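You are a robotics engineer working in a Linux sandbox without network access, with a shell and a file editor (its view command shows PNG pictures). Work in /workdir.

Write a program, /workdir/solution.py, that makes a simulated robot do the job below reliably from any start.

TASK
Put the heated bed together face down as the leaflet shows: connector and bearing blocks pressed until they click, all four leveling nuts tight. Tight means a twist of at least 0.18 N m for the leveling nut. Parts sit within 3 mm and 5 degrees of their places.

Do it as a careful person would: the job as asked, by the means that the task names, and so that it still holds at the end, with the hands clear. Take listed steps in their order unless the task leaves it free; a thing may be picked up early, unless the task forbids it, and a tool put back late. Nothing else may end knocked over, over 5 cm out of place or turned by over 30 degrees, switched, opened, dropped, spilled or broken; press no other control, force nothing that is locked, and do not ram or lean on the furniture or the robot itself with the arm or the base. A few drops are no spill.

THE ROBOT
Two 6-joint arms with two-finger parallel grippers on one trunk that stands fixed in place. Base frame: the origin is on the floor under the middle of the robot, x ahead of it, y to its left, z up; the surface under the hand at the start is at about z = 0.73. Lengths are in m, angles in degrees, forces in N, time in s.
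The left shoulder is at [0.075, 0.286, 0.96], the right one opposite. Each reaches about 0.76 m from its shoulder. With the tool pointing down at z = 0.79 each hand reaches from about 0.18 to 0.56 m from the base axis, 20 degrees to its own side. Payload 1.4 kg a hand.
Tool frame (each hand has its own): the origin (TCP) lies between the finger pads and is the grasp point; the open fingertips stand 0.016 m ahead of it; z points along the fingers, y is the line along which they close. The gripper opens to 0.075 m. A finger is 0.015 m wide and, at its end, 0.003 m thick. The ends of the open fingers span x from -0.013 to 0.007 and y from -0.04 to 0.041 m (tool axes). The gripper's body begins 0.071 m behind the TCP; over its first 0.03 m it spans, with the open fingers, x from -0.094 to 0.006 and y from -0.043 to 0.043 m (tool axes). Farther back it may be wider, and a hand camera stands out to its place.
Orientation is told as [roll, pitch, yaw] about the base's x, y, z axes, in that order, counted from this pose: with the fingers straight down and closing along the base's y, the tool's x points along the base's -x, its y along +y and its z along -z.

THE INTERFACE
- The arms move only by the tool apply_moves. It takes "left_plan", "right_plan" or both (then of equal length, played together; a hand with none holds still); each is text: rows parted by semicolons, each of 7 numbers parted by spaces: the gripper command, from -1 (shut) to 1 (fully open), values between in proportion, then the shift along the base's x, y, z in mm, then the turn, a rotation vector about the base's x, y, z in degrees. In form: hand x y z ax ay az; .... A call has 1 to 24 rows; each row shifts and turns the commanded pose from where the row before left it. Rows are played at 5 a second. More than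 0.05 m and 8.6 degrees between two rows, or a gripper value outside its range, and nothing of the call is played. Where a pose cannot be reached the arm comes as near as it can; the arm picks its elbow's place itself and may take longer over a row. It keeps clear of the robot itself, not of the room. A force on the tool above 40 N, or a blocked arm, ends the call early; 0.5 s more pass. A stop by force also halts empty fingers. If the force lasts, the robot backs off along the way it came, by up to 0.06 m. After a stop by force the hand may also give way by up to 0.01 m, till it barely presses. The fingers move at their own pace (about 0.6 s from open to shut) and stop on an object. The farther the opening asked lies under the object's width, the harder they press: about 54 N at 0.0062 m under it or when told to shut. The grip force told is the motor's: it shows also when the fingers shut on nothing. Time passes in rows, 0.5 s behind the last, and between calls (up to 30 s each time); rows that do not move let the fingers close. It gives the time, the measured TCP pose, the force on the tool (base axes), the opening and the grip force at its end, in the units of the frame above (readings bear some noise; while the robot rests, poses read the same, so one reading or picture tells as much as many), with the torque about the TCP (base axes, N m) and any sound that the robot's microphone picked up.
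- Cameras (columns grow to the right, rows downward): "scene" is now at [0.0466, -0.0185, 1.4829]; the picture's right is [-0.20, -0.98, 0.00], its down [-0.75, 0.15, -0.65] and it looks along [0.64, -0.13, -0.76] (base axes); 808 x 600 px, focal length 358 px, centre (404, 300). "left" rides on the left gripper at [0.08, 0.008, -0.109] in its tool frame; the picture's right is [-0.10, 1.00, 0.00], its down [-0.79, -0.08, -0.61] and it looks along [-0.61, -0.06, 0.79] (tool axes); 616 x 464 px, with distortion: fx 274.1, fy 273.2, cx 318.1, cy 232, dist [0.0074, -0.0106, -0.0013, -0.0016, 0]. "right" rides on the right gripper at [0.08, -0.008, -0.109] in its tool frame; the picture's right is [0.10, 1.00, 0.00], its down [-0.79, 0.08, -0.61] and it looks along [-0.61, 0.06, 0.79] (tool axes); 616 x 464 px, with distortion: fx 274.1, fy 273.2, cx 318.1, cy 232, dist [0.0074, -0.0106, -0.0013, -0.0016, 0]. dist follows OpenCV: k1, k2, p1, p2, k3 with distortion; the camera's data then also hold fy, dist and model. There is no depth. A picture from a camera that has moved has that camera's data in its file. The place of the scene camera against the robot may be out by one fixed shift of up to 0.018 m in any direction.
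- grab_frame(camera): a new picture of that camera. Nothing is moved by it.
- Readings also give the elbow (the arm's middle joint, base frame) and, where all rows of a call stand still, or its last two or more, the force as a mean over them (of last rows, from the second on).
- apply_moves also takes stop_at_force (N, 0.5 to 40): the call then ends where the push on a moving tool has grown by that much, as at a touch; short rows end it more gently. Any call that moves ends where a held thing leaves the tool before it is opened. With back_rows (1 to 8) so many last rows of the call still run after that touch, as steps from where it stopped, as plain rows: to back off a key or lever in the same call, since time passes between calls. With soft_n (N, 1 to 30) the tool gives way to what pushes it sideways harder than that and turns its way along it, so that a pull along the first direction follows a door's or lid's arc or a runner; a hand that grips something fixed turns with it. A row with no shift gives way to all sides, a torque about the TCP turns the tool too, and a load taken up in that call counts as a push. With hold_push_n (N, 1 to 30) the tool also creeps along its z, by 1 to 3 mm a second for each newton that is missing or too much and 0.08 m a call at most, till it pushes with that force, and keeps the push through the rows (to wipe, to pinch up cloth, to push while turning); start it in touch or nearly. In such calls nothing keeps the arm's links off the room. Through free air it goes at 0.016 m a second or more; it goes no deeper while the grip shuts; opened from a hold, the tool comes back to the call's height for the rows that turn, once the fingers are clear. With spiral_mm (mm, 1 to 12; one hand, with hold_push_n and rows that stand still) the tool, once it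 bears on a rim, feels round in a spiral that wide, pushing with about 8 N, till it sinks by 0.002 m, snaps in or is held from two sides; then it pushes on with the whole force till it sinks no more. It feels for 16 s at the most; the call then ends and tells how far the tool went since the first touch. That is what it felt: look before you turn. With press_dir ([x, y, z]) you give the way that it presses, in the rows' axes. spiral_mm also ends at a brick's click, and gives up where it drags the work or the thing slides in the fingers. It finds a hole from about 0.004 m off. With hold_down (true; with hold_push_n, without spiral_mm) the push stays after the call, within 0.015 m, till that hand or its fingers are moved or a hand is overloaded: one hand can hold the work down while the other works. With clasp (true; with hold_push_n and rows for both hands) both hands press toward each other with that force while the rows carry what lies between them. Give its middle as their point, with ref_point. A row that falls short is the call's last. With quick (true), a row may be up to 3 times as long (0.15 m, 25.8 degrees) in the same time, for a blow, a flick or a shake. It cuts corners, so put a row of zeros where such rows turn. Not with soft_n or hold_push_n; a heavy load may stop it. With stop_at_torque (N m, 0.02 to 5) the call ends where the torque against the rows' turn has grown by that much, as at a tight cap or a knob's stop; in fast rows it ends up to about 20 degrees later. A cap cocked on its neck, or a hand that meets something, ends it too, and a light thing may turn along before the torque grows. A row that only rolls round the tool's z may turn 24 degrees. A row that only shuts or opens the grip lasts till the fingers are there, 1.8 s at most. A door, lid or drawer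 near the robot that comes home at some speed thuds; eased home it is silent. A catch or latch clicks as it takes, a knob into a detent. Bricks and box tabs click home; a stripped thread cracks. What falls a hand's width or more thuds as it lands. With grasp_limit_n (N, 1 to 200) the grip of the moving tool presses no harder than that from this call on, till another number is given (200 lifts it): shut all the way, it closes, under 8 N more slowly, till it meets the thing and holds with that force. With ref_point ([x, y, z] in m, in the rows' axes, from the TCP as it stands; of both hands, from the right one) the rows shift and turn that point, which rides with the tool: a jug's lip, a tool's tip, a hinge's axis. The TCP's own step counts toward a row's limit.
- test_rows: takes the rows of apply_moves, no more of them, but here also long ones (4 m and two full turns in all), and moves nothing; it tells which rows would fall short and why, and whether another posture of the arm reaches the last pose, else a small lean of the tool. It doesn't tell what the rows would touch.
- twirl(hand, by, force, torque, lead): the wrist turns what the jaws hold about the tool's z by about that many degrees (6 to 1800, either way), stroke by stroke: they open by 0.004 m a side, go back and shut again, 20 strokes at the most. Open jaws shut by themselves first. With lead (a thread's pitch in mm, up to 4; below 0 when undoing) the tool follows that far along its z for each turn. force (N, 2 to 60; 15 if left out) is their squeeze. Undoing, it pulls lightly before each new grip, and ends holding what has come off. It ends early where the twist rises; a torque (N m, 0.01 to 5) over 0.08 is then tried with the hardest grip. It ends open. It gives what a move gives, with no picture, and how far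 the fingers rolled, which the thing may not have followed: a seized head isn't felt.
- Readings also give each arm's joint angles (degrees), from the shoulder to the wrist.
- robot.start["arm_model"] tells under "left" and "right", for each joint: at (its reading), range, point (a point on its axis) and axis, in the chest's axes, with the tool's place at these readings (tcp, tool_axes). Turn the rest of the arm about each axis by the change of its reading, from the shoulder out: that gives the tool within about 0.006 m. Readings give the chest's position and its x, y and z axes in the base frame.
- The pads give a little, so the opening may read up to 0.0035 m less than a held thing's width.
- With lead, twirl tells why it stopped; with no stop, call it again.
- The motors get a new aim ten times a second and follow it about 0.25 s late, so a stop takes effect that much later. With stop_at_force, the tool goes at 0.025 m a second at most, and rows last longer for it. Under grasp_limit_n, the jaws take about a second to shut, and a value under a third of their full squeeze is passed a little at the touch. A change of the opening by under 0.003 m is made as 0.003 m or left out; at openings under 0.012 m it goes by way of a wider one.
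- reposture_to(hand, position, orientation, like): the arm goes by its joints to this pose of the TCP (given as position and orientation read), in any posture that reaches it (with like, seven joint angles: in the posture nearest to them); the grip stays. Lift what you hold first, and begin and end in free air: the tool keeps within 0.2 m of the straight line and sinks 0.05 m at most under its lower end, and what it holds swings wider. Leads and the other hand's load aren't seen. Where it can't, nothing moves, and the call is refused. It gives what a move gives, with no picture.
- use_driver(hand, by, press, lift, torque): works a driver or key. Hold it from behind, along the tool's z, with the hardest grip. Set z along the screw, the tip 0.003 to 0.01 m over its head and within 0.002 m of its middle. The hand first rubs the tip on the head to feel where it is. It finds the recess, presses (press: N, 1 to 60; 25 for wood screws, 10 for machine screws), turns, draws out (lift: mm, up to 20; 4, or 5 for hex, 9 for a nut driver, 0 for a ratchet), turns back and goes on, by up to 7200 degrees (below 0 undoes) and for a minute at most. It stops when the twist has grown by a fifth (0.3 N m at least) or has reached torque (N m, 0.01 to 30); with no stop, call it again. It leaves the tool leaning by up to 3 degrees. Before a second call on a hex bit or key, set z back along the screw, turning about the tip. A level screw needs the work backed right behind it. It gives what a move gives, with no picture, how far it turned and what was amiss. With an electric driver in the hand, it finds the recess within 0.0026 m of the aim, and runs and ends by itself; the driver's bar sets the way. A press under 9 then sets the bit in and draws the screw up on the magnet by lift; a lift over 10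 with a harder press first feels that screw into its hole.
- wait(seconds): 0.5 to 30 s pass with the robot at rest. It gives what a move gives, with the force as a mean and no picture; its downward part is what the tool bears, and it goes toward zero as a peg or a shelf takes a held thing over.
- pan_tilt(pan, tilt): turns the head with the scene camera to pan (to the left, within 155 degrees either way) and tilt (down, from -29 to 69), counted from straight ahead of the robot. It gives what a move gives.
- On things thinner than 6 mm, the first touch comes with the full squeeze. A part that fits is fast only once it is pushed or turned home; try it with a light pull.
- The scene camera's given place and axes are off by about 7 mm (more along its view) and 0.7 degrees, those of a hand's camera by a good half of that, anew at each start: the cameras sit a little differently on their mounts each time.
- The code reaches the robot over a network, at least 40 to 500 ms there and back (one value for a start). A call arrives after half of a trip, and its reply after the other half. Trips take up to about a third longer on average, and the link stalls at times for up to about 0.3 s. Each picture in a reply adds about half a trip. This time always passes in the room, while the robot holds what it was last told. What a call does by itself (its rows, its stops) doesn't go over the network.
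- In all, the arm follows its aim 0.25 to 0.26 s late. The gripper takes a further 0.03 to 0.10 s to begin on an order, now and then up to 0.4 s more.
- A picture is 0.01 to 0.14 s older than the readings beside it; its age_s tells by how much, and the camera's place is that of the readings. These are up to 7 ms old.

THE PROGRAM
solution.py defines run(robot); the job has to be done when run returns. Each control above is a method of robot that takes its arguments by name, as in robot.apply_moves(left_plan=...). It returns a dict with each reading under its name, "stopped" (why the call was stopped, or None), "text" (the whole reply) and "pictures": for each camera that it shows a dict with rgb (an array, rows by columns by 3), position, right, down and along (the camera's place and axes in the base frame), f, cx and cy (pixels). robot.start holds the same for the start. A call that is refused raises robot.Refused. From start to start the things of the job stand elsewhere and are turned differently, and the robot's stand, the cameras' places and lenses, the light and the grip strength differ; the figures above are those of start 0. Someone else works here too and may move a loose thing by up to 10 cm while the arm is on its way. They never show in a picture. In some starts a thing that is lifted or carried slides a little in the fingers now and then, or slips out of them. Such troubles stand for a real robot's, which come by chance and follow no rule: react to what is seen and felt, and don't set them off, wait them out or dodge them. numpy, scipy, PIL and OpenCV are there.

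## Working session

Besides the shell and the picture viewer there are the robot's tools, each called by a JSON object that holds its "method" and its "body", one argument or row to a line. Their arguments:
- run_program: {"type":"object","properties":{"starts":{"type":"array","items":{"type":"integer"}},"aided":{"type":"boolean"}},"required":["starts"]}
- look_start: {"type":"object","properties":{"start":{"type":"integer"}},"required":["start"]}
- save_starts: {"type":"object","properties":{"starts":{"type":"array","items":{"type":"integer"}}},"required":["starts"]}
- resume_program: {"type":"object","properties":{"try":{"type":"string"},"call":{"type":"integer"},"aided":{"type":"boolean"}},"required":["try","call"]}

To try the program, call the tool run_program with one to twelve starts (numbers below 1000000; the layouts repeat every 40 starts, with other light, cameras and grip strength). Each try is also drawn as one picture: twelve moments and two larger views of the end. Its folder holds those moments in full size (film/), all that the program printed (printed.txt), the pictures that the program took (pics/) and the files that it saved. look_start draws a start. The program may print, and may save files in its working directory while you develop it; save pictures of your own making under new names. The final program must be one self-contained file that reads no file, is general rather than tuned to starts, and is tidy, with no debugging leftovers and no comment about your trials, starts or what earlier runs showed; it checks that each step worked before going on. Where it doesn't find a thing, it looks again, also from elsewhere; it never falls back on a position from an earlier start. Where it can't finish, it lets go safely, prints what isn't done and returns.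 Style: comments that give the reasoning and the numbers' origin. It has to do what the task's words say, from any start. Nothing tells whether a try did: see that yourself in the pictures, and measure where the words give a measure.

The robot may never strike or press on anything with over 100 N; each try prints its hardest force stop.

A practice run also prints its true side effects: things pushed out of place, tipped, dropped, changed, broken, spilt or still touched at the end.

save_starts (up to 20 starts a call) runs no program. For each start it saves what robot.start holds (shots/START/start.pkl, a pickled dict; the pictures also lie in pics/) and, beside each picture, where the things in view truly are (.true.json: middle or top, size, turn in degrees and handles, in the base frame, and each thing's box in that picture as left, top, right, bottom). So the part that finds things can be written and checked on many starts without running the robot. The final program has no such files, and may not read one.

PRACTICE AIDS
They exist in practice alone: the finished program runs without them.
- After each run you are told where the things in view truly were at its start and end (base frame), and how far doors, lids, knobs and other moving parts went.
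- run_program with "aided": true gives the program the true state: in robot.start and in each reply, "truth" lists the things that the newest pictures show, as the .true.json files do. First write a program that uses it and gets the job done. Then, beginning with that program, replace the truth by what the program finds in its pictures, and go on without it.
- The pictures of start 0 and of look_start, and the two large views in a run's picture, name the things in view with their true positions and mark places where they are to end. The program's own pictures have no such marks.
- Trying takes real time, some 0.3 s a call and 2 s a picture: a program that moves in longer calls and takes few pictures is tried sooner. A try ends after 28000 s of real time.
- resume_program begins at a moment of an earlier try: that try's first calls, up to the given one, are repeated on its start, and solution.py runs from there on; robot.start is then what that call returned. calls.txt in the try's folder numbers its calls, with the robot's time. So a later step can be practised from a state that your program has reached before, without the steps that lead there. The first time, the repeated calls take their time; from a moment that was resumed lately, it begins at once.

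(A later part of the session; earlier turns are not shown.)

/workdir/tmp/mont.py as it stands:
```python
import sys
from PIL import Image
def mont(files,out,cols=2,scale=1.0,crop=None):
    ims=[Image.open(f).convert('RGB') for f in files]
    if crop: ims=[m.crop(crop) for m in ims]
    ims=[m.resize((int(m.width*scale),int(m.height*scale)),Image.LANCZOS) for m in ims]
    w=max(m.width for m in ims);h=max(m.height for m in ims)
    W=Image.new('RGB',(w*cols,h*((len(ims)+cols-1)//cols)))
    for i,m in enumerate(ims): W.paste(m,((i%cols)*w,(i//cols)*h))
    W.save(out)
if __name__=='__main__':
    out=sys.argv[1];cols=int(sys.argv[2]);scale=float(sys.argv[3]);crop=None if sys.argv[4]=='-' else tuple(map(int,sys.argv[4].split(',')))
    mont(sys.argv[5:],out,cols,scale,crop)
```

```bash
cd /workdir; ls runs/040_start95 | head -30; grep -n "better place\|drag\|aside" runs/040_start95/log.txt | cut -c1-200; ls shots/15/pics; cat src/20_arm.py
```

```text
c00_231.pkl
c01_300.pkl
c02_394.pkl
c03_459.pkl
c04_485.pkl
c05_521.pkl
c06_568.pkl
c06_603.pkl
c06_636.pkl
c06_670.pkl
c06_704.pkl
c06_738.pkl
c06_771.pkl
c06_806.pkl
c06_845.pkl
calls.txt
film
film.png
gauge.txt
glides.txt
log.txt
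looks.pkl
pics
printed.txt
pulses.txt
s
solution.py
27:better place 67.45 10.56 [615.9 -22.4 748.8] [ -88.4 -227.6    0.     0.     0.     0. ]
28:===== aside bearing block 2.1 right [ 485.6 -190.1  754.3] [357.5  20.  730. ]
37:better place 67.42 9.86 [615.9 -22.7 748.8] [ -88.4 -227.3    0.     0.     0.     0. ]
38:===== aside leveling nut 2.56 right [ 460.  -283.7  748.2] [ 357.5 -200.   730. ]
47:better place 67.4 9.16 [615.9 -22.8 748.8] [ -88.4 -227.2    0.     0.     0.     0. ]
48:===== aside leveling nut 4.07 right [ 718.6 -164.4  748.2] [357.5 200.  730. ]
57:better place 67.42 9.16 [615.9 -22.7 748.8] [ -88.4 -227.3    0.     0.     0.     0. ]
58:drag -0.91 right 1 [ 52.8 -57.2  24.1] 32.0
59:  dragged 4.2 [0.6, 4.3, 3.3] [-4.9  4.7  0.   0.   0.   1.5]
60:better place 5.83 5.59 [ 515.5 -237.9  748.8] [  2.  -32.1   0.    0.    0.  -15. ]
61:drag -1.24 right 1 [ 53.8 -56.2  24.8] 16.0
62:  dragged 4.2 [2.3, 2.1, 2.9] [ 1.1 -0.8  0.   0.   0.   1.1]
63:better place 4.0 4.0 [ 513.5 -263.4  748.8] None
000_left.json
000_left.png
000_left.true.json
000_right.json
000_right.png
000_right.true.json
000_scene.json
000_scene.png
000_scene.true.json


# ---------------------------------------------------------------------------
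# The arm. Sizes and ranges are those of robot.start["arm_model"]. The six joints
# are: swing, shoulder, elbow, wrist pitch, wrist side and roll.
# ---------------------------------------------------------------------------

SIDES = ("left", "right")
ARM_BASE = {"left": np.array([0.06, 0.3, 0.96]), "right": np.array([0.06, -0.3, 0.96])}
SHOULDER_OUT, UPPER_ARM, WRIST_LINK = 0.02, 0.264, 0.074
FOREARM, ELBOW_BEND = math.hypot(0.245, 0.06), math.atan2(0.06, 0.245)
WRIST_TO_TCP = np.array([0.044, 0.0, 0.1663])
POINTING_DOWN = np.diag([-1.0, 1.0, -1.0])
# The ranges less some 5 degrees, which commands need to overcome friction; the elbow
# also keeps 18 degrees from being straight, where a pose no longer tells the joints.
JOINT_LOW, JOINT_HIGH = rad([-140, -80, 32, -82, -82, -113]), rad([140, 112, 165, 82, 82, 113])
LINK_MASSES = (1.47, 0.98, 0.47, 0.4, 0.75)  # kg, typical of such an arm; only their ratios matter
RESERVE = rad([3, 3, 12, 4, 4, 4])  # how far corrections may go beyond the ranges that are planned with
FULL_OPENING = 75 * MM


def chain(side, q):
    """The tool's pose, and each joint's axis and a point on it."""
    swing = rot_z(q[0])
    shoulder = ARM_BASE[side] + swing[:, 0] * SHOULDER_OUT
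    elbow = shoulder + (swing @ rot_y(q[1]))[:, 2] * UPPER_ARM
    pitch = elbow + (swing @ rot_y(q[1] + q[2] - ELBOW_BEND))[:, 2] * FOREARM
    pitched = swing @ rot_y(q[1] + q[2] + q[3] - np.pi)
    wrist = pitch - pitched[:, 2] * WRIST_LINK
    leaned = pitched @ rot_x(q[4])
    R = leaned @ rot_z(q[5]) @ POINTING_DOWN
    axes = np.array([UP, swing[:, 1], swing[:, 1], swing[:, 1], pitched[:, 0], leaned[:, 2]])
    return pose(R, wrist + R @ WRIST_TO_TCP), axes, np.array([ARM_BASE[side], shoulder, elbow, pitch, wrist, wrist])


def jacobian(side, q):
    T, axes, points = chain(side, q)
    return np.vstack([np.cross(axes, T[:3, 3] - points).T, axes.T])


def joints_for(side, T):
    """The joints that give a pose, or each of an array of poses, elbow up; not numbers where it is too far away."""
    x, y, z = (T[..., :3, 3] - T[..., :3, :3] @ WRIST_TO_TCP - ARM_BASE[side]).T
    swing, R = np.arctan2(y, x), (T[..., :3, :3] @ POINTING_DOWN).T
    ahead, across = np.cos(swing) * R[:, 0] + np.sin(swing) * R[:, 1], np.cos(swing) * R[:, 1] - np.sin(swing) * R[:, 0]
    pitch, lean = np.arctan2(ahead[2], R[2, 2]), -np.arcsin(np.clip(across[2], -1, 1))
    r, z = np.hypot(x, y) - SHOULDER_OUT + WRIST_LINK * np.sin(pitch), z + WRIST_LINK * np.cos(pitch)
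    c = (r * r + z * z - UPPER_ARM ** 2 - FOREARM ** 2) / (2 * UPPER_ARM * FOREARM)
    bend = np.arccos(np.where(np.abs(c) <= 1, c, np.nan))
    shoulder = np.arctan2(r, z) - np.arctan2(FOREARM * np.sin(bend), UPPER_ARM + FOREARM * c)
    elbow = bend + ELBOW_BEND
    return np.array([swing, shoulder, elbow, pitch + np.pi - shoulder - elbow, lean, np.arctan2(*across[:2])]).T


def weight_torques(side, q):
    """The torque that the arm's own weight puts on each joint."""
    T, axes, points = chain(side, q)
    centres = [*(points[1:4] + points[2:5]) / 2, points[4], points[4] + T[:3, :3] @ (0.01, 0, 0.07)]
    torques = np.zeros(6)
    for last, (mass, centre) in enumerate(zip(LINK_MASSES, centres), 2):
        arm = centre - points[:last]
        torques[:last] += 9.81 * mass * (arm[:, 0] * axes[:last, 1] - arm[:, 1] * axes[:last, 0])
    return torques


def read_tool(side, reply):
    roll, pitch, yaw = rad(reply[side + "_orientation"])
    return pose(rot_z(yaw) @ rot_y(pitch) @ rot_x(roll) @ POINTING_DOWN, reply[side + "_position"])


def heard(reply):
    return re.findall("snap|click|pop", " ".join(re.findall("heard:.*", reply["text"])))


def read_joints(side, reply):
    """Joints and pose are both told rounded (0.1 degree, 0.1 mm); together they tell the joints finer."""
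    j, sign = rad(reply[side + "_joint angles"]), 1 if side == "right" else -1
    q = np.array([sign * j[0], j[1], j[3], j[4], -sign * (j[5] - np.pi / 2), -sign * j[6]])
    weight = np.array([rad(0.04) / (0.1 * MM)] * 3 + [0.8] * 3)
    J, gap = jacobian(side, q) * weight[:, None], difference(read_tool(side, reply), chain(side, q)[0]) * weight
    return q + np.linalg.solve(J.T @ J + np.eye(6), J.T @ gap)


# The links are not quite where the motors tell. What is unknown about that, as one vector for each arm:
OFFSET, SAG, PLAY, STAND, MOUNT = (slice(i, i + 6) for i in range(0, 30, 6))
ARM_GUESS = np.concatenate([np.zeros(6),                                # each joint's zero
                            rad([0, 0.04, 0.04, 0.28, 0.8, 0]),         # its sag for 1 N m
                            rad([0.18, 0.07, 0.02, 0.02, 0.08, 0.03]),  # half its play
                            rad([0, 0, 0, 0, -0.8, 0]),                 # how the robot stands
                            np.zeros(6)])                               # how the camera sits
ARM_DOUBT = np.concatenate([rad([0.8, 0.8, 0.8, 2.5, 2.5, 2.5]),
                            rad([1e-4, 0.02, 0.03, 0.1, 0.3, 1e-4]),
                            rad([0.08, 0.05, 0.04, 0.04, 0.06, 0.04]),
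                            [5 * MM, 5 * MM, 10 * MM], rad([0.4, 0.6, 1e-3]),
                            [3 * MM, 3 * MM, 6 * MM], rad([0.4, 0.4, 0.4])])

# Dry friction, per joint: by LAG a moving joint trails its command when it comes to rest. A joint at
# rest does not follow small commands at all, but a pulse of one row moves it by
# PULSE_GAIN * (height - PULSE_FLOOR), give or take PULSE_SCATTER. That allows steps of half a mm.
LAG = rad([0.25, 1.3, 0.9, 0.8, 0.5, 0.6])
STIFFNESS = np.array([80, 80, 80, 10, 10, 10])  # N m for each radian between command and joint
PULSE_FLOOR = rad([0.8, 2.45, 1.6, 1.1, 0.9, 1.0])
PULSE_GAIN = np.array([0.4, 0.55, 0.5, 0.36, 0.32, 0.33])
PULSE_SCATTER = rad([0.1, 0.11, 0.25, 0.09, 0.04, 0.08])


def quietest_step(J, miss):
    """The step against this miss by those joints that promise the least error: each one that is moved adds its
    scatter, and a small lean of the tool is a good price for a quiet wrist joint doing a big one's work."""
    levers, best = (J * J).sum(0), (np.inf, None)
    for used in (list(c) for n in range(1, 6) for c in itertools.combinations((0, 2, 3, 4, 5), n)):
        step = np.zeros(6)
        step[used] = np.linalg.solve(J[:, used].T @ J[:, used] + np.diag(0.02 * levers[used]), J[:, used].T @ miss)
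        error = ((miss - J @ step) ** 2).sum() + (levers * (PULSE_SCATTER ** 2 + 0.04 * step ** 2))[used].sum()
        best = min(best, (error, step), key=lambda b: b[0])
    return best[1]


class Arm:
    """One arm: its readings, its command, and what is known about where it truly is."""

    def __init__(self, robot, side, sounds):
        self.robot, self.side, self.sounds, self.errors = robot, side, sounds, ARM_GUESS.copy()
        self.reply = robot.start
        self.q, self.slack = read_joints(side, robot.start), np.zeros(6)
        self.command, self.grip = read_tool(side, robot.start), 1.0
        self.mount = inverse(self.command) @ View(robot.start["pictures"][side]).pose
        # Each for turning back and forth, as they differ; both are learnt on the way.
        self.lag, self.floor = np.array([LAG, LAG]), np.array([PULSE_FLOOR, PULSE_FLOOR])
        self.calibrated, self.adrift = False, False
        self.obstacles = []  # what is too tall to pass over, each with the inverse of its pose

    def reading(self, name):
        return self.reply[f"{self.side}_{name}"]

    @property
    def opening(self):
        return self.reading("opening")

    def state(self, q=None):
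        """All that the true pose depends on besides the errors."""
        q = self.q if q is None else q
        return q, weight_torques(self.side, q), self.slack

    def stand(self, errors):
        return moved(pose(p=ARM_BASE[self.side]), errors[STAND]) @ pose(p=-ARM_BASE[self.side])

    def tool(self, state=None, errors=None):
        """Where the tool truly is."""
        q, torques, slack = state or self.state()
        e = self.errors if errors is None else errors
        return self.stand(e) @ chain(self.side, q + e[OFFSET] + e[SAG] * torques - e[PLAY] * slack)[0]

    def camera(self, state=None, errors=None):
        e = self.errors if errors is None else errors
        return self.tool(state, e) @ self.mount @ moved(np.eye(4), e[MOUNT])

    def joints(self, T):
        """The readings at which the tool is truly at T, sag and play aside. T may be an array of poses."""
        return joints_for(self.side, inverse(self.stand(self.errors)) @ T) - self.errors[OFFSET]

    def solve(self, T, spare=0.0):
        """The readings at which the tool is truly at T, play aside; None if that is out of reach."""
        q = self.joints(T)
        if not ((q > JOINT_LOW + spare) & (q < JOINT_HIGH - spare)).all():
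            return None
        return q - self.errors[SAG] * weight_torques(self.side, q)

    def reach(self, T):
        q = self.solve(T, -RESERVE)
        if q is None:
            raise Trouble(f"the {self.side} hand does not reach {T[:3, 3].round(2)}")
        return q

    def note(self, reply, way=()):
        """Takes a reply in. way: the joints passed, which tell on which side of its play each joint ends."""
        q = read_joints(self.side, reply)
        play = np.maximum(self.errors[PLAY], rad(0.01))
        for step in np.diff([self.q, *way, q], axis=0):
            self.slack = np.clip(self.slack + step / play, -1, 1)
        self.q, self.reply = q, reply
        self.sounds += heard(reply)

    def play(self, commands, way=(), **options):
        """Plays joint commands as rows. True if all ran; else the command is set anew where the arm is."""
        rows = []
        for q in commands:
            T = chain(self.side, q)[0]
            step = difference(T, self.command)
            parts = int(max(norm(step[:3]) / 0.049, norm(step[3:]) / rad(8.5))) + 1
            rows += [np.r_[self.grip, step[:3] / MM / parts, deg(step[3:]) / parts]] * parts
            self.command = T
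        for first in range(0, len(rows), 24):
            plan = ";".join(" ".join(f"{v:.5f}" for v in row) for row in rows[first:first + 24])
            reply = self.robot.apply_moves(**{self.side + "_plan": plan}, **options)
            self.note(reply, way if first + 24 >= len(rows) and not reply["stopped"] else ())
            if reply["stopped"]:
                self.command, self.adrift = read_tool(self.side, reply), True
                return False
        return True

    def anchor(self, q):
        """Rows are steps from the robot's own command, which it shifts after a stop or a row that fell short.
        Only reposture_to sets it outright; where that is refused, things stay as they are. For free air."""
        T, self.adrift = chain(self.side, q)[0], False
        R = T[:3, :3] @ POINTING_DOWN
        angles = deg([math.atan2(R[2, 1], R[2, 2]), -math.asin(R[2, 0]), heading(R)])
        with contextlib.suppress(self.robot.Refused):
            self.note(self.robot.reposture_to(hand=self.side, position=T[:3, 3].tolist(), orientation=angles.tolist(),
                                              like=self.reading("joint angles")))
            self.command = T
        P('anchor', self.side, self.reply['time'], deg(self.q - q), file='pulses')  #D

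    def trailing(self, lead):
        """By how much the joints trail when they move forth (1) or back (-1)."""
        return lead * np.where(lead > 0, self.lag[1], self.lag[0])

    def glide(self, way, free=False, **options):
        """Runs through these joints, one a row. The commands lead by the lag, so that the arm keeps to the way.
        free: nothing is touched, so what the joints fall short by tells their lag."""
        way = np.array([*way, way[-1]])
        lead, run, commands = np.zeros(6), np.zeros(6), []
        for step, q in zip(np.diff([self.q, *way], axis=0), way):
            lead, run = np.clip(lead + step / rad(0.25), -1, 1), np.where(run * step < 0, 0, run) + step
            commands.append(q + self.trailing(lead))
        done = self.play(commands, way[:-3], **options)
        short = (way[-1] - self.q) * np.sign(run)
        if done and free and not self.adrift and np.abs(short).max() < rad(1.5):
            learnt = (run > 0).astype(int), np.arange(6)
            self.lag[learnt] = np.clip(self.lag[learnt] + 0.3 * short * (np.abs(run) > rad(1.5)), 0, 2.5 * LAG)
        P('glide', self.side, done, free, deg(short), deg(run), file='glides')  #D
        return done

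    def pulse(self, step):
        """Moves the joints by about that step (2 degrees at most) and leaves the motors without strain."""
        start, slack, up, active = self.q, self.slack, (step > 0).astype(int), step != 0
        floor = self.floor[up, np.arange(6)]
        if not self.play([start, start + np.sign(step) * floor + step / PULSE_GAIN, start]):
            return False
        P('  did', (100 * deg(self.q - start)).round(), file='pulses')  #D
        if (np.abs(self.q - start) * ~active).max() > rad(0.3):  # joints creep if the robot's command has shifted
            self.anchor(self.q)
            return True
        self.slack = np.where(active, self.slack, slack)  # what the other joints' readings did is noise
        # Friction differs with posture and load, so the floor is set right by what came of the pulse.
        done = (self.q - start) * np.sign(step)
        short = np.where(done < rad(0.03), np.maximum(np.abs(step), rad(0.15)), np.abs(step) - done) / PULSE_GAIN
        trust = 0.4 / (1 + np.abs(step) / rad(0.5))
        self.floor[up, np.arange(6)] = np.clip(floor + active * trust * short, 0.4 * PULSE_FLOOR, 3 * PULSE_FLOOR)
        return True

    def levers(self, point):
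        """How each joint moves a point given in the tool's axes."""
        J = jacobian(self.side, self.q)
        J[:3] += np.cross(J[3:].T, self.tool()[:3, :3] @ point).T
        return J

    def gap(self, T, point):
        """The motion from where the tool is to T, as that of a point given in the tool's axes."""
        return difference(T @ pose(p=point), self.tool() @ pose(p=point))

    def aim(self, T, point, within, heights, pulses=8):
        """Pulses the tool to a place between these heights over T, from which the shoulder alone brings it to T.
        A single joint's way is the only one that friction cannot bend. within: the allowed miss across, in
        lean and in turn. Pulses cannot take a lean out; they are only kept from adding much to it."""
        scale = np.array(within)[[0, 0, 0, 1, 1, 2]]
        for _ in range(pulses):
            J, gap = self.levers(point), self.gap(T, point)
            lowered = (np.eye(6) - np.outer(J[:, 1], np.eye(6)[2]) / J[2, 1]) / scale[:, None]
            miss, step = lowered @ gap, np.zeros(6)
            # Long pulses stray, also downwards, so they are made higher up.
            low, high = np.add(heights, np.clip(0.7 * (norm(miss[:2]) * scale[0] - 3 * MM), 0, 8 * MM))
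            if max(norm(miss[:2]), abs(miss[5])) > 1 and -gap[2] > low - 2.5 * MM:
                miss[3:5] /= max(1.0, norm(miss[3:5]))
                step = quietest_step(lowered @ J, miss)
                step += np.maximum(self.errors[PLAY], 0) * (np.sign(step) - self.slack) * (step != 0)
            height = J[2] @ step - gap[2]
            if not low < height < high:
                step[1] = ((low + high) / 2 - height) / J[2, 1]
            P('aim', _, mmdeg(lowered @ gap * scale), 'h', -gap[2] * 1e3, 'step', (100 * deg(step)).round(), file='pulses')  #D
            if not step.any() or not self.pulse(step * min(1.0, rad(2) / np.abs(step).max())):
                return

    def lower(self, depth, point):
        """Lets the shoulder alone take the point down by that much, 4 mm a row, or press with 0.4 N for each mm
        left. On a short way one row goes further, to break the joint loose. Gives the last command."""
        shoulder, turn = np.eye(6)[1], -depth / self.levers(point)[2, 1]
        start, n = self.q + shoulder * self.lag[1, 1], int(abs(depth) / (4 * MM)) + 1
        self.play([start + shoulder * t for t in (*np.arange(1, n) * turn / n, max(turn, LAG[1]), turn, turn)])
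        return start + shoulder * turn

    def wobble(self, command, size, twist):
        """The soft wrist joints strain round in a circle about the command, twice. A part that bears on the
        flank of a round tip slides downhill more easily than uphill, so this works it onto the peg."""
        turns = np.arange(12) * np.pi / 3
        sway = np.c_[np.zeros((12, 3)), np.cos(turns), np.sin(turns), np.sin(turns / 2)]
        swaying = command + sway * (LAG + (0, 0, 0, size, 0.7 * size, twist))
        self.play([*swaying, command + np.eye(6)[5] * LAG[5], command])

    def spring(self, force, point):
        """How far each joint's command has to be ahead for its spring to bear its share of a force at the point."""
        return force @ self.levers(point)[:3] / STIFFNESS

    def strain(self, force, point):
        """The same for a joint at rest, whose friction has to be overcome as well."""
        ahead = self.spring(force, point)
        return ahead + self.trailing(np.clip(ahead / LAG, -1, 1))

    def set_opening(self, opening, squeeze=None):
        """Works the fingers while the arm stands still; four rows, as they take 0.6 s and may begin late."""
        self.grip = float(np.clip(2 * opening / FULL_OPENING - 1, -1, 1))
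        self.play([self.q] * 4, **({"grasp_limit_n": squeeze} if squeeze else {}))
```

View /workdir/shots/15/pics/000_scene.png

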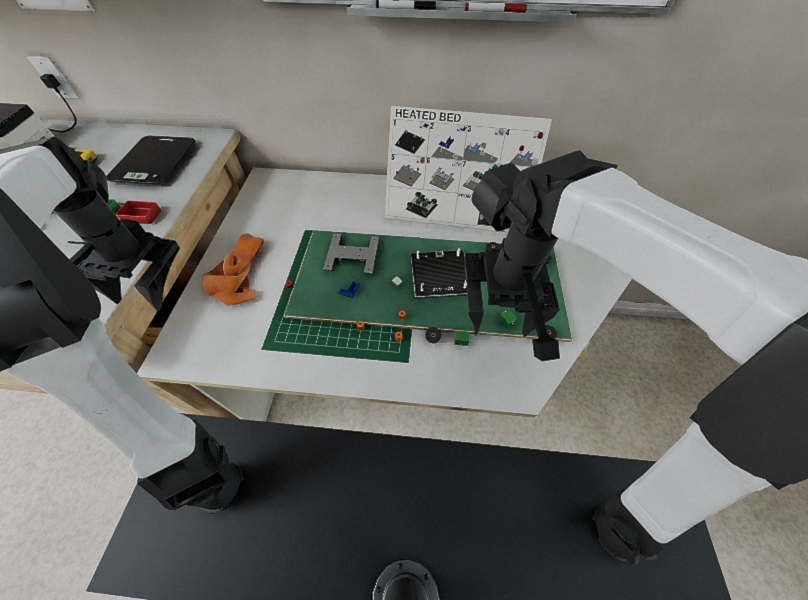

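```bash
cd /workdir; for r in 040_start104 040_start92; do echo $r; grep -n -A7 "===== rake" runs/$r/log.txt | cut -c1-190; ls runs/$r/s | grep -i rake; done; cat tmp/pp.py; cat tmp/sh.py; ls runs/040_start104/s | head -5
```

```text
040_start104
27:===== rake tall spacer 2.06 [735.6  55.2 750. ] [-21.3  83.3  40.1   6.2  -5.2 -96. ]
28-  take tall spacer 0.81 [ 0.8  0.7  0.  -0.  -0.  -0.7] 0 open 0.0 #120 TRUE-mine [ 1.2 -6.5  1. ] tilt 0 yaw 0
29-  raking [ 1.6  0.4  0.9 -0.   0.3 -0. ] [-1.1, 0.4, 1.4]
30-  raked [ 7.9  0.7 18.7 -0.6 -2.3  0.4] [3.0, -2.5, -0.2]
31-examine tall spacer False 0.13 [701.   74.6 750. ] [725.2  63.  749.8] tilt 90.0 #133 TRUE-mine [ 12.5 -13.3   1.2] tilt 0 yaw -0
32-examine tall spacer True 0.83 [701.   74.6 750. ] [737.8  54.4 751. ] tilt 0.0 #135 TRUE-mine [-0.2 -5.1 -0. ] tilt 0 yaw -0
33-better place 19.16 2.56 [400.5 -68.8 748.8] [ 14.6 -53.7   0.    0.    0.    0. ]
34-drag -1.48 right 1 [56.2 53.8 24.8] 16.0
--
65:===== rake tall spacer 2.08 [737.8  54.4 751. ] [-21.3  84.8  36.7   7.8  -5.2 -96. ]
66-  take tall spacer 0.97 [-0.8  1.6  0.  -0.  -0.  -0. ] 0 open 0.0 #233 TRUE-mine [-0.1 -2.5 -0. ] tilt 0 yaw 0
67-  raking [ 0.6  0.  -0.3 -0.3  0.2 -0.2] [-1.6, 0.3, 1.5]
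68-  raked [ 7.8 -0.  17.7 -0.5 -2.   0.4] [4.4, -1.5, 0.1]
69-examine tall spacer False 0.58 [701.6  74.7 751. ] [716.5  64.3 749.8] tilt 90.0 #251 TRUE-mine [ 2.5 -4.6  0.2] tilt 90 yaw 0
70-SAVED c01_251 call 251 cpu 29.12
71-===== 494.2 connector  cost 9.07 right from [577.  -52.2 748. ] 90.0 to [ 258.1 -201.6  742.9] 12.0 tilts 36.0 42.0 [ -0.  -13.4  21.9] 18.0 [ 53.  49. 111.  55. -21.  29.]
72-  take connector 0.93 [-0.1 -0.3 -0.  -0.   0.  -0.2] 0 open 41.2 #256 TRUE-mine [0.3 2.4 0. ] tilt 90 yaw -0
--
132:===== rake tall spacer 1.71 [716.5  64.3 749.8] [-15.9  78.4  45.6  11.3   3.4  90.8]
133-  take tall spacer 0.87 [ 4.2 -5.7  0.1 -0.  -0.   1.4] 0 open 0.0 #376 TRUE-mine [-0.6 -1.4  0.1] tilt 90 yaw -0
134-  raking [0.3 0.2 2.1 1.3 1.2 1. ] [-1.8, 0.2, 2.0]
135-  raked [-0.7 -4.6  4.7 -0.4 -0.2 -0.7] [4.9, -1.5, -0.1]
136-examine tall spacer False 0.92 [681.6  66.9 749.9] [673.   70.2 749.8] tilt 90.0 #390 TRUE-mine [-1.1  2.2  0.2] tilt 90 yaw 0
137-SAVED c02_390 call 390 cpu 39.27
138-===== 779.9 short spacer final cost 2.82 left from [528.4 221.5 736.5] 0.0 to [ 489.8 -114.2  753.8] 0.0 tilts 36.0 36.0 [-7.9  0.  18.4] 16.0 [-42.  61.  65.  21.  -4.  -7.]
139-  take short spacer 0.8 [ 0.8 -0.6 -0.   0.   0.   0. ] 0 open 44.9 #394 TRUE-mine [-0.5  0.3 -0.5] tilt 0 yaw -0
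040_start92
37:===== rake bearing block 1.67 [668.1 -70.7 754.3] [ 15.6  66.3  69.7  -2.3   4.5 -85. ]
38-  take bearing block 0.74 [-0.7  0.5 -0.  -0.  -0.   2. ] 0 open 0.0 #137 TRUE-mine [ 0.1 -1.7 -0.3] tilt 0 yaw -3
39-  raking [ 1.2  0.4  0.2 -0.6 -0.2 -0.8] [-0.7, -0.3, 2.1]
40-  raked [13.7  3.1 24.5  1.7 -3.5 -0.2] [3.9, 1.0, -1.1]
41-alikes [ -0.2 -17.   -5.9   6. ] [13.6 10.1 10.9 13.2]
42-examine bearing block False 0.13 [630.  -84.3 754.3] [641.4 -72.7 758.4] tilt 91.88 #154 TRUE-mine [24.1  0.1 -4.4] tilt 0 yaw -82
43-alikes [ 71.1  -3.4 -26.4 -10.2] [34.5 30.1 31.8 29.4]
44-examine bearing block True 0.34 [630.  -84.3 754.3] [658.4 -72.3 758.2] tilt 19.34 #156 TRUE-mine [ 7.2 -0.3 -4.2] tilt 0 yaw -24
--
55:===== rake bearing block 1.67 [666.5 -71.8 754.3] [ 15.6  65.7  70.4  -2.7   4.5 -85. ]
56-  take bearing block 0.67 [-0.8  0.9 -0.   0.   0.   0.5] 0 open 0.0 #183 TRUE-mine [-0.  -1.9 -0.3] tilt 0 yaw -1
57-  raking [ 0.9  1.   0.3 -0.3 -0.3 -0.5] [-2.6, -0.2, 2.2]
58-  raked [13.1  3.3 23.8  1.7 -3.2 -0.2] [4.0, 1.5, -0.8]
59-alikes [32.3 13.3  1.6 22.2] [16.  12.6 13.6 12.8]
60-examine bearing block False 0.14 [628.3 -85.1 754.3] [636.6 -72.7 754.6] tilt 90.0 #195 TRUE-mine [28.9 -0.1 -0.6] tilt 0 yaw -55
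61-alikes [-13.6 -16.1  -3.6 -19.5] [32.6 33.5 31.7 33.3]
62-examine bearing block True 0.31 [628.3 -85.1 754.3] [657.3 -76.8 754.3] tilt 180.0 #197 TRUE-mine [ 8.1  3.9 -0.3] tilt 0 yaw -90
"""pp.py RUN cols scale call...: montage of the full pictures of these calls (lo-hi ranges allowed)"""
import glob,os,sys
sys.path.insert(0,'/workdir/tmp')
from mont import mont
run=sys.argv[1]
calls=[int(l.split()[0]) for l in open(f'/workdir/runs/{run}/calls.txt') if 'grab_frame' in l]
fs=sorted(glob.glob(f'/workdir/runs/{run}/pics/*.png'),key=lambda f:int(os.path.basename(f).split('_')[0])); fs=[f for f in fs if not os.path.basename(f).startswith('000')]
d=dict(zip(calls[-len(fs):],fs)); sel=[]
for a in sys.argv[4:]:
    lo,hi=(a.split('-')+[a])[:2]; sel+=[c for c in d if int(lo)<=c<=int(hi)]
print(sel)
mont([d[c] for c in sel],'/workdir/tmp/m.jpg',int(sys.argv[2]),float(sys.argv[3]))
"""sh.py run lo hi [step] [cols]: montage of the shots with call numbers in lo..hi"""
import sys,glob,os,subprocess
r,lo,hi=sys.argv[1],int(sys.argv[2]),int(sys.argv[3]); st=int(sys.argv[4]) if len(sys.argv)>4 else 1
fs=[f for f in sorted(glob.glob(f'/workdir/runs/{r}/s/*.jpg')) if lo<=int(os.path.basename(f)[:4])<=hi][::st][:30]
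subprocess.run(['python3','/workdir/tmp/mont.py','/workdir/tmp/m.jpg',sys.argv[5] if len(sys.argv)>5 else '6','1','-']+fs)
0062_01.jpg
0067_02.jpg
0072_03.jpg
0076_04.jpg
0080_05.jpg
```

```bash
cd /workdir; grep -n -B3 -A14 "TROUBLE the carriage" runs/040_start104/log.txt | cut -c1-200
```

```text
251-  gone? tall spacer 1.0 48 0 99
252-===== 1138.3 carriage final cost 5.09 left from [688.  -38.7 756. ] 0.0 to [ 413.1 -131.7  766.8] 0.0 tilts 48.0 48.0 [-55.   50.5  10.7] 22.0 [-61.  45. 102.  -8.  19.  17.]
253-  take carriage 0.27 [ 1.1 -0.4  0.  -0.  -0.   0.4] 0 open 40.3 #640 TRUE-mine [ 6.3  0.6 -0. ] tilt 0 yaw 14
254:TROUBLE the carriage is no longer where it was 1204.9 assemble do mount take
255-  in place? strain relief 0.54 [ 0.3  0.4  0.6 -0.7 -0.1  0.8] 118 #648 TRUE-mine [-0.4  1.1 -0.3] tilt 0 yaw 1
256-  in place? short spacer 0.76 [-0.4 -0.3  1.   0.3  1.6 -0. ] 128 #650 TRUE-mine [-0.4  1.2 -0.3] tilt 0 yaw 0
257-  in place? tall spacer 0.79 [-0.7 -0.7  1.  -1.9  1.8  0. ] 91 #652 TRUE-mine [0.2 0.4 0.2] tilt 0 yaw -0
258-  in place? tall spacer 0.73 [-0.4 -0.3  1.5  0.6  1.9  0. ] 117 #654 TRUE-mine [-0.6 -0.2  0.2] tilt 0 yaw 0
259-  in place? tall spacer 0.72 [-0.1 -0.1  0.1  1.   1.3  0. ] 102 #656 TRUE-mine [-0.2  0.6  0.2] tilt 0 yaw -0
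260-spots carriage [(0.71, 698, -40)]
261-examine carriage False 0.75 [688.  -38.7 756. ] [694.9 -39.9 756. ] tilt 0.0 #674 TRUE-mine [ 0.4  1.3 -0. ] tilt 0 yaw 1
262-spots bearing block [(0.72, 408, -423), (0.55, 515, -180)]
263-spots leveling nut [(0.96, 358, -360), (0.95, 270, -340), (0.95, 473, -335), (0.92, 340, -213), (0.54, 808, 435), (0.39, 838, 197)]
264-SAVED c06_674 call 674 cpu 55.16
265-  gone? strain relief 1.0 50 0 98
266-  gone? short spacer 1.0 44 0 98
267-  gone? tall spacer 1.0 44 0 98
268-  gone? tall spacer 1.0 48 1 71
```

```bash
cd /workdir; python3 tmp/pp.py 040_start104 3 0.75 120-131 376-386; grep -n "rake\|apply_moves" runs/040_start104/calls.txt | sed -n 60,62p | cut -c1-300; sed -n 118,132p runs/040_start104/calls.txt | cut -c1-420
```

```text
[120, 125, 127, 131, 376, 382, 384]
110:110 259.5 s apply_moves
112:112 265.8 s apply_moves
113:113 266.9 s apply_moves
118 281.8 s apply_moves
119 282.9 s reposture_to
120 283.3 s grab_frame
121 285.0 s apply_moves
122 286.6 s apply_moves
123 288.2 s apply_moves
124 290.3 s apply_moves
125 290.6 s grab_frame
126 293.7 s apply_moves
127 294.1 s grab_frame
128 296.3 s apply_moves
129 301.0 s apply_moves
130 302.7 s apply_moves
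131 303.0 s grab_frame
132 306.4 s apply_moves
```

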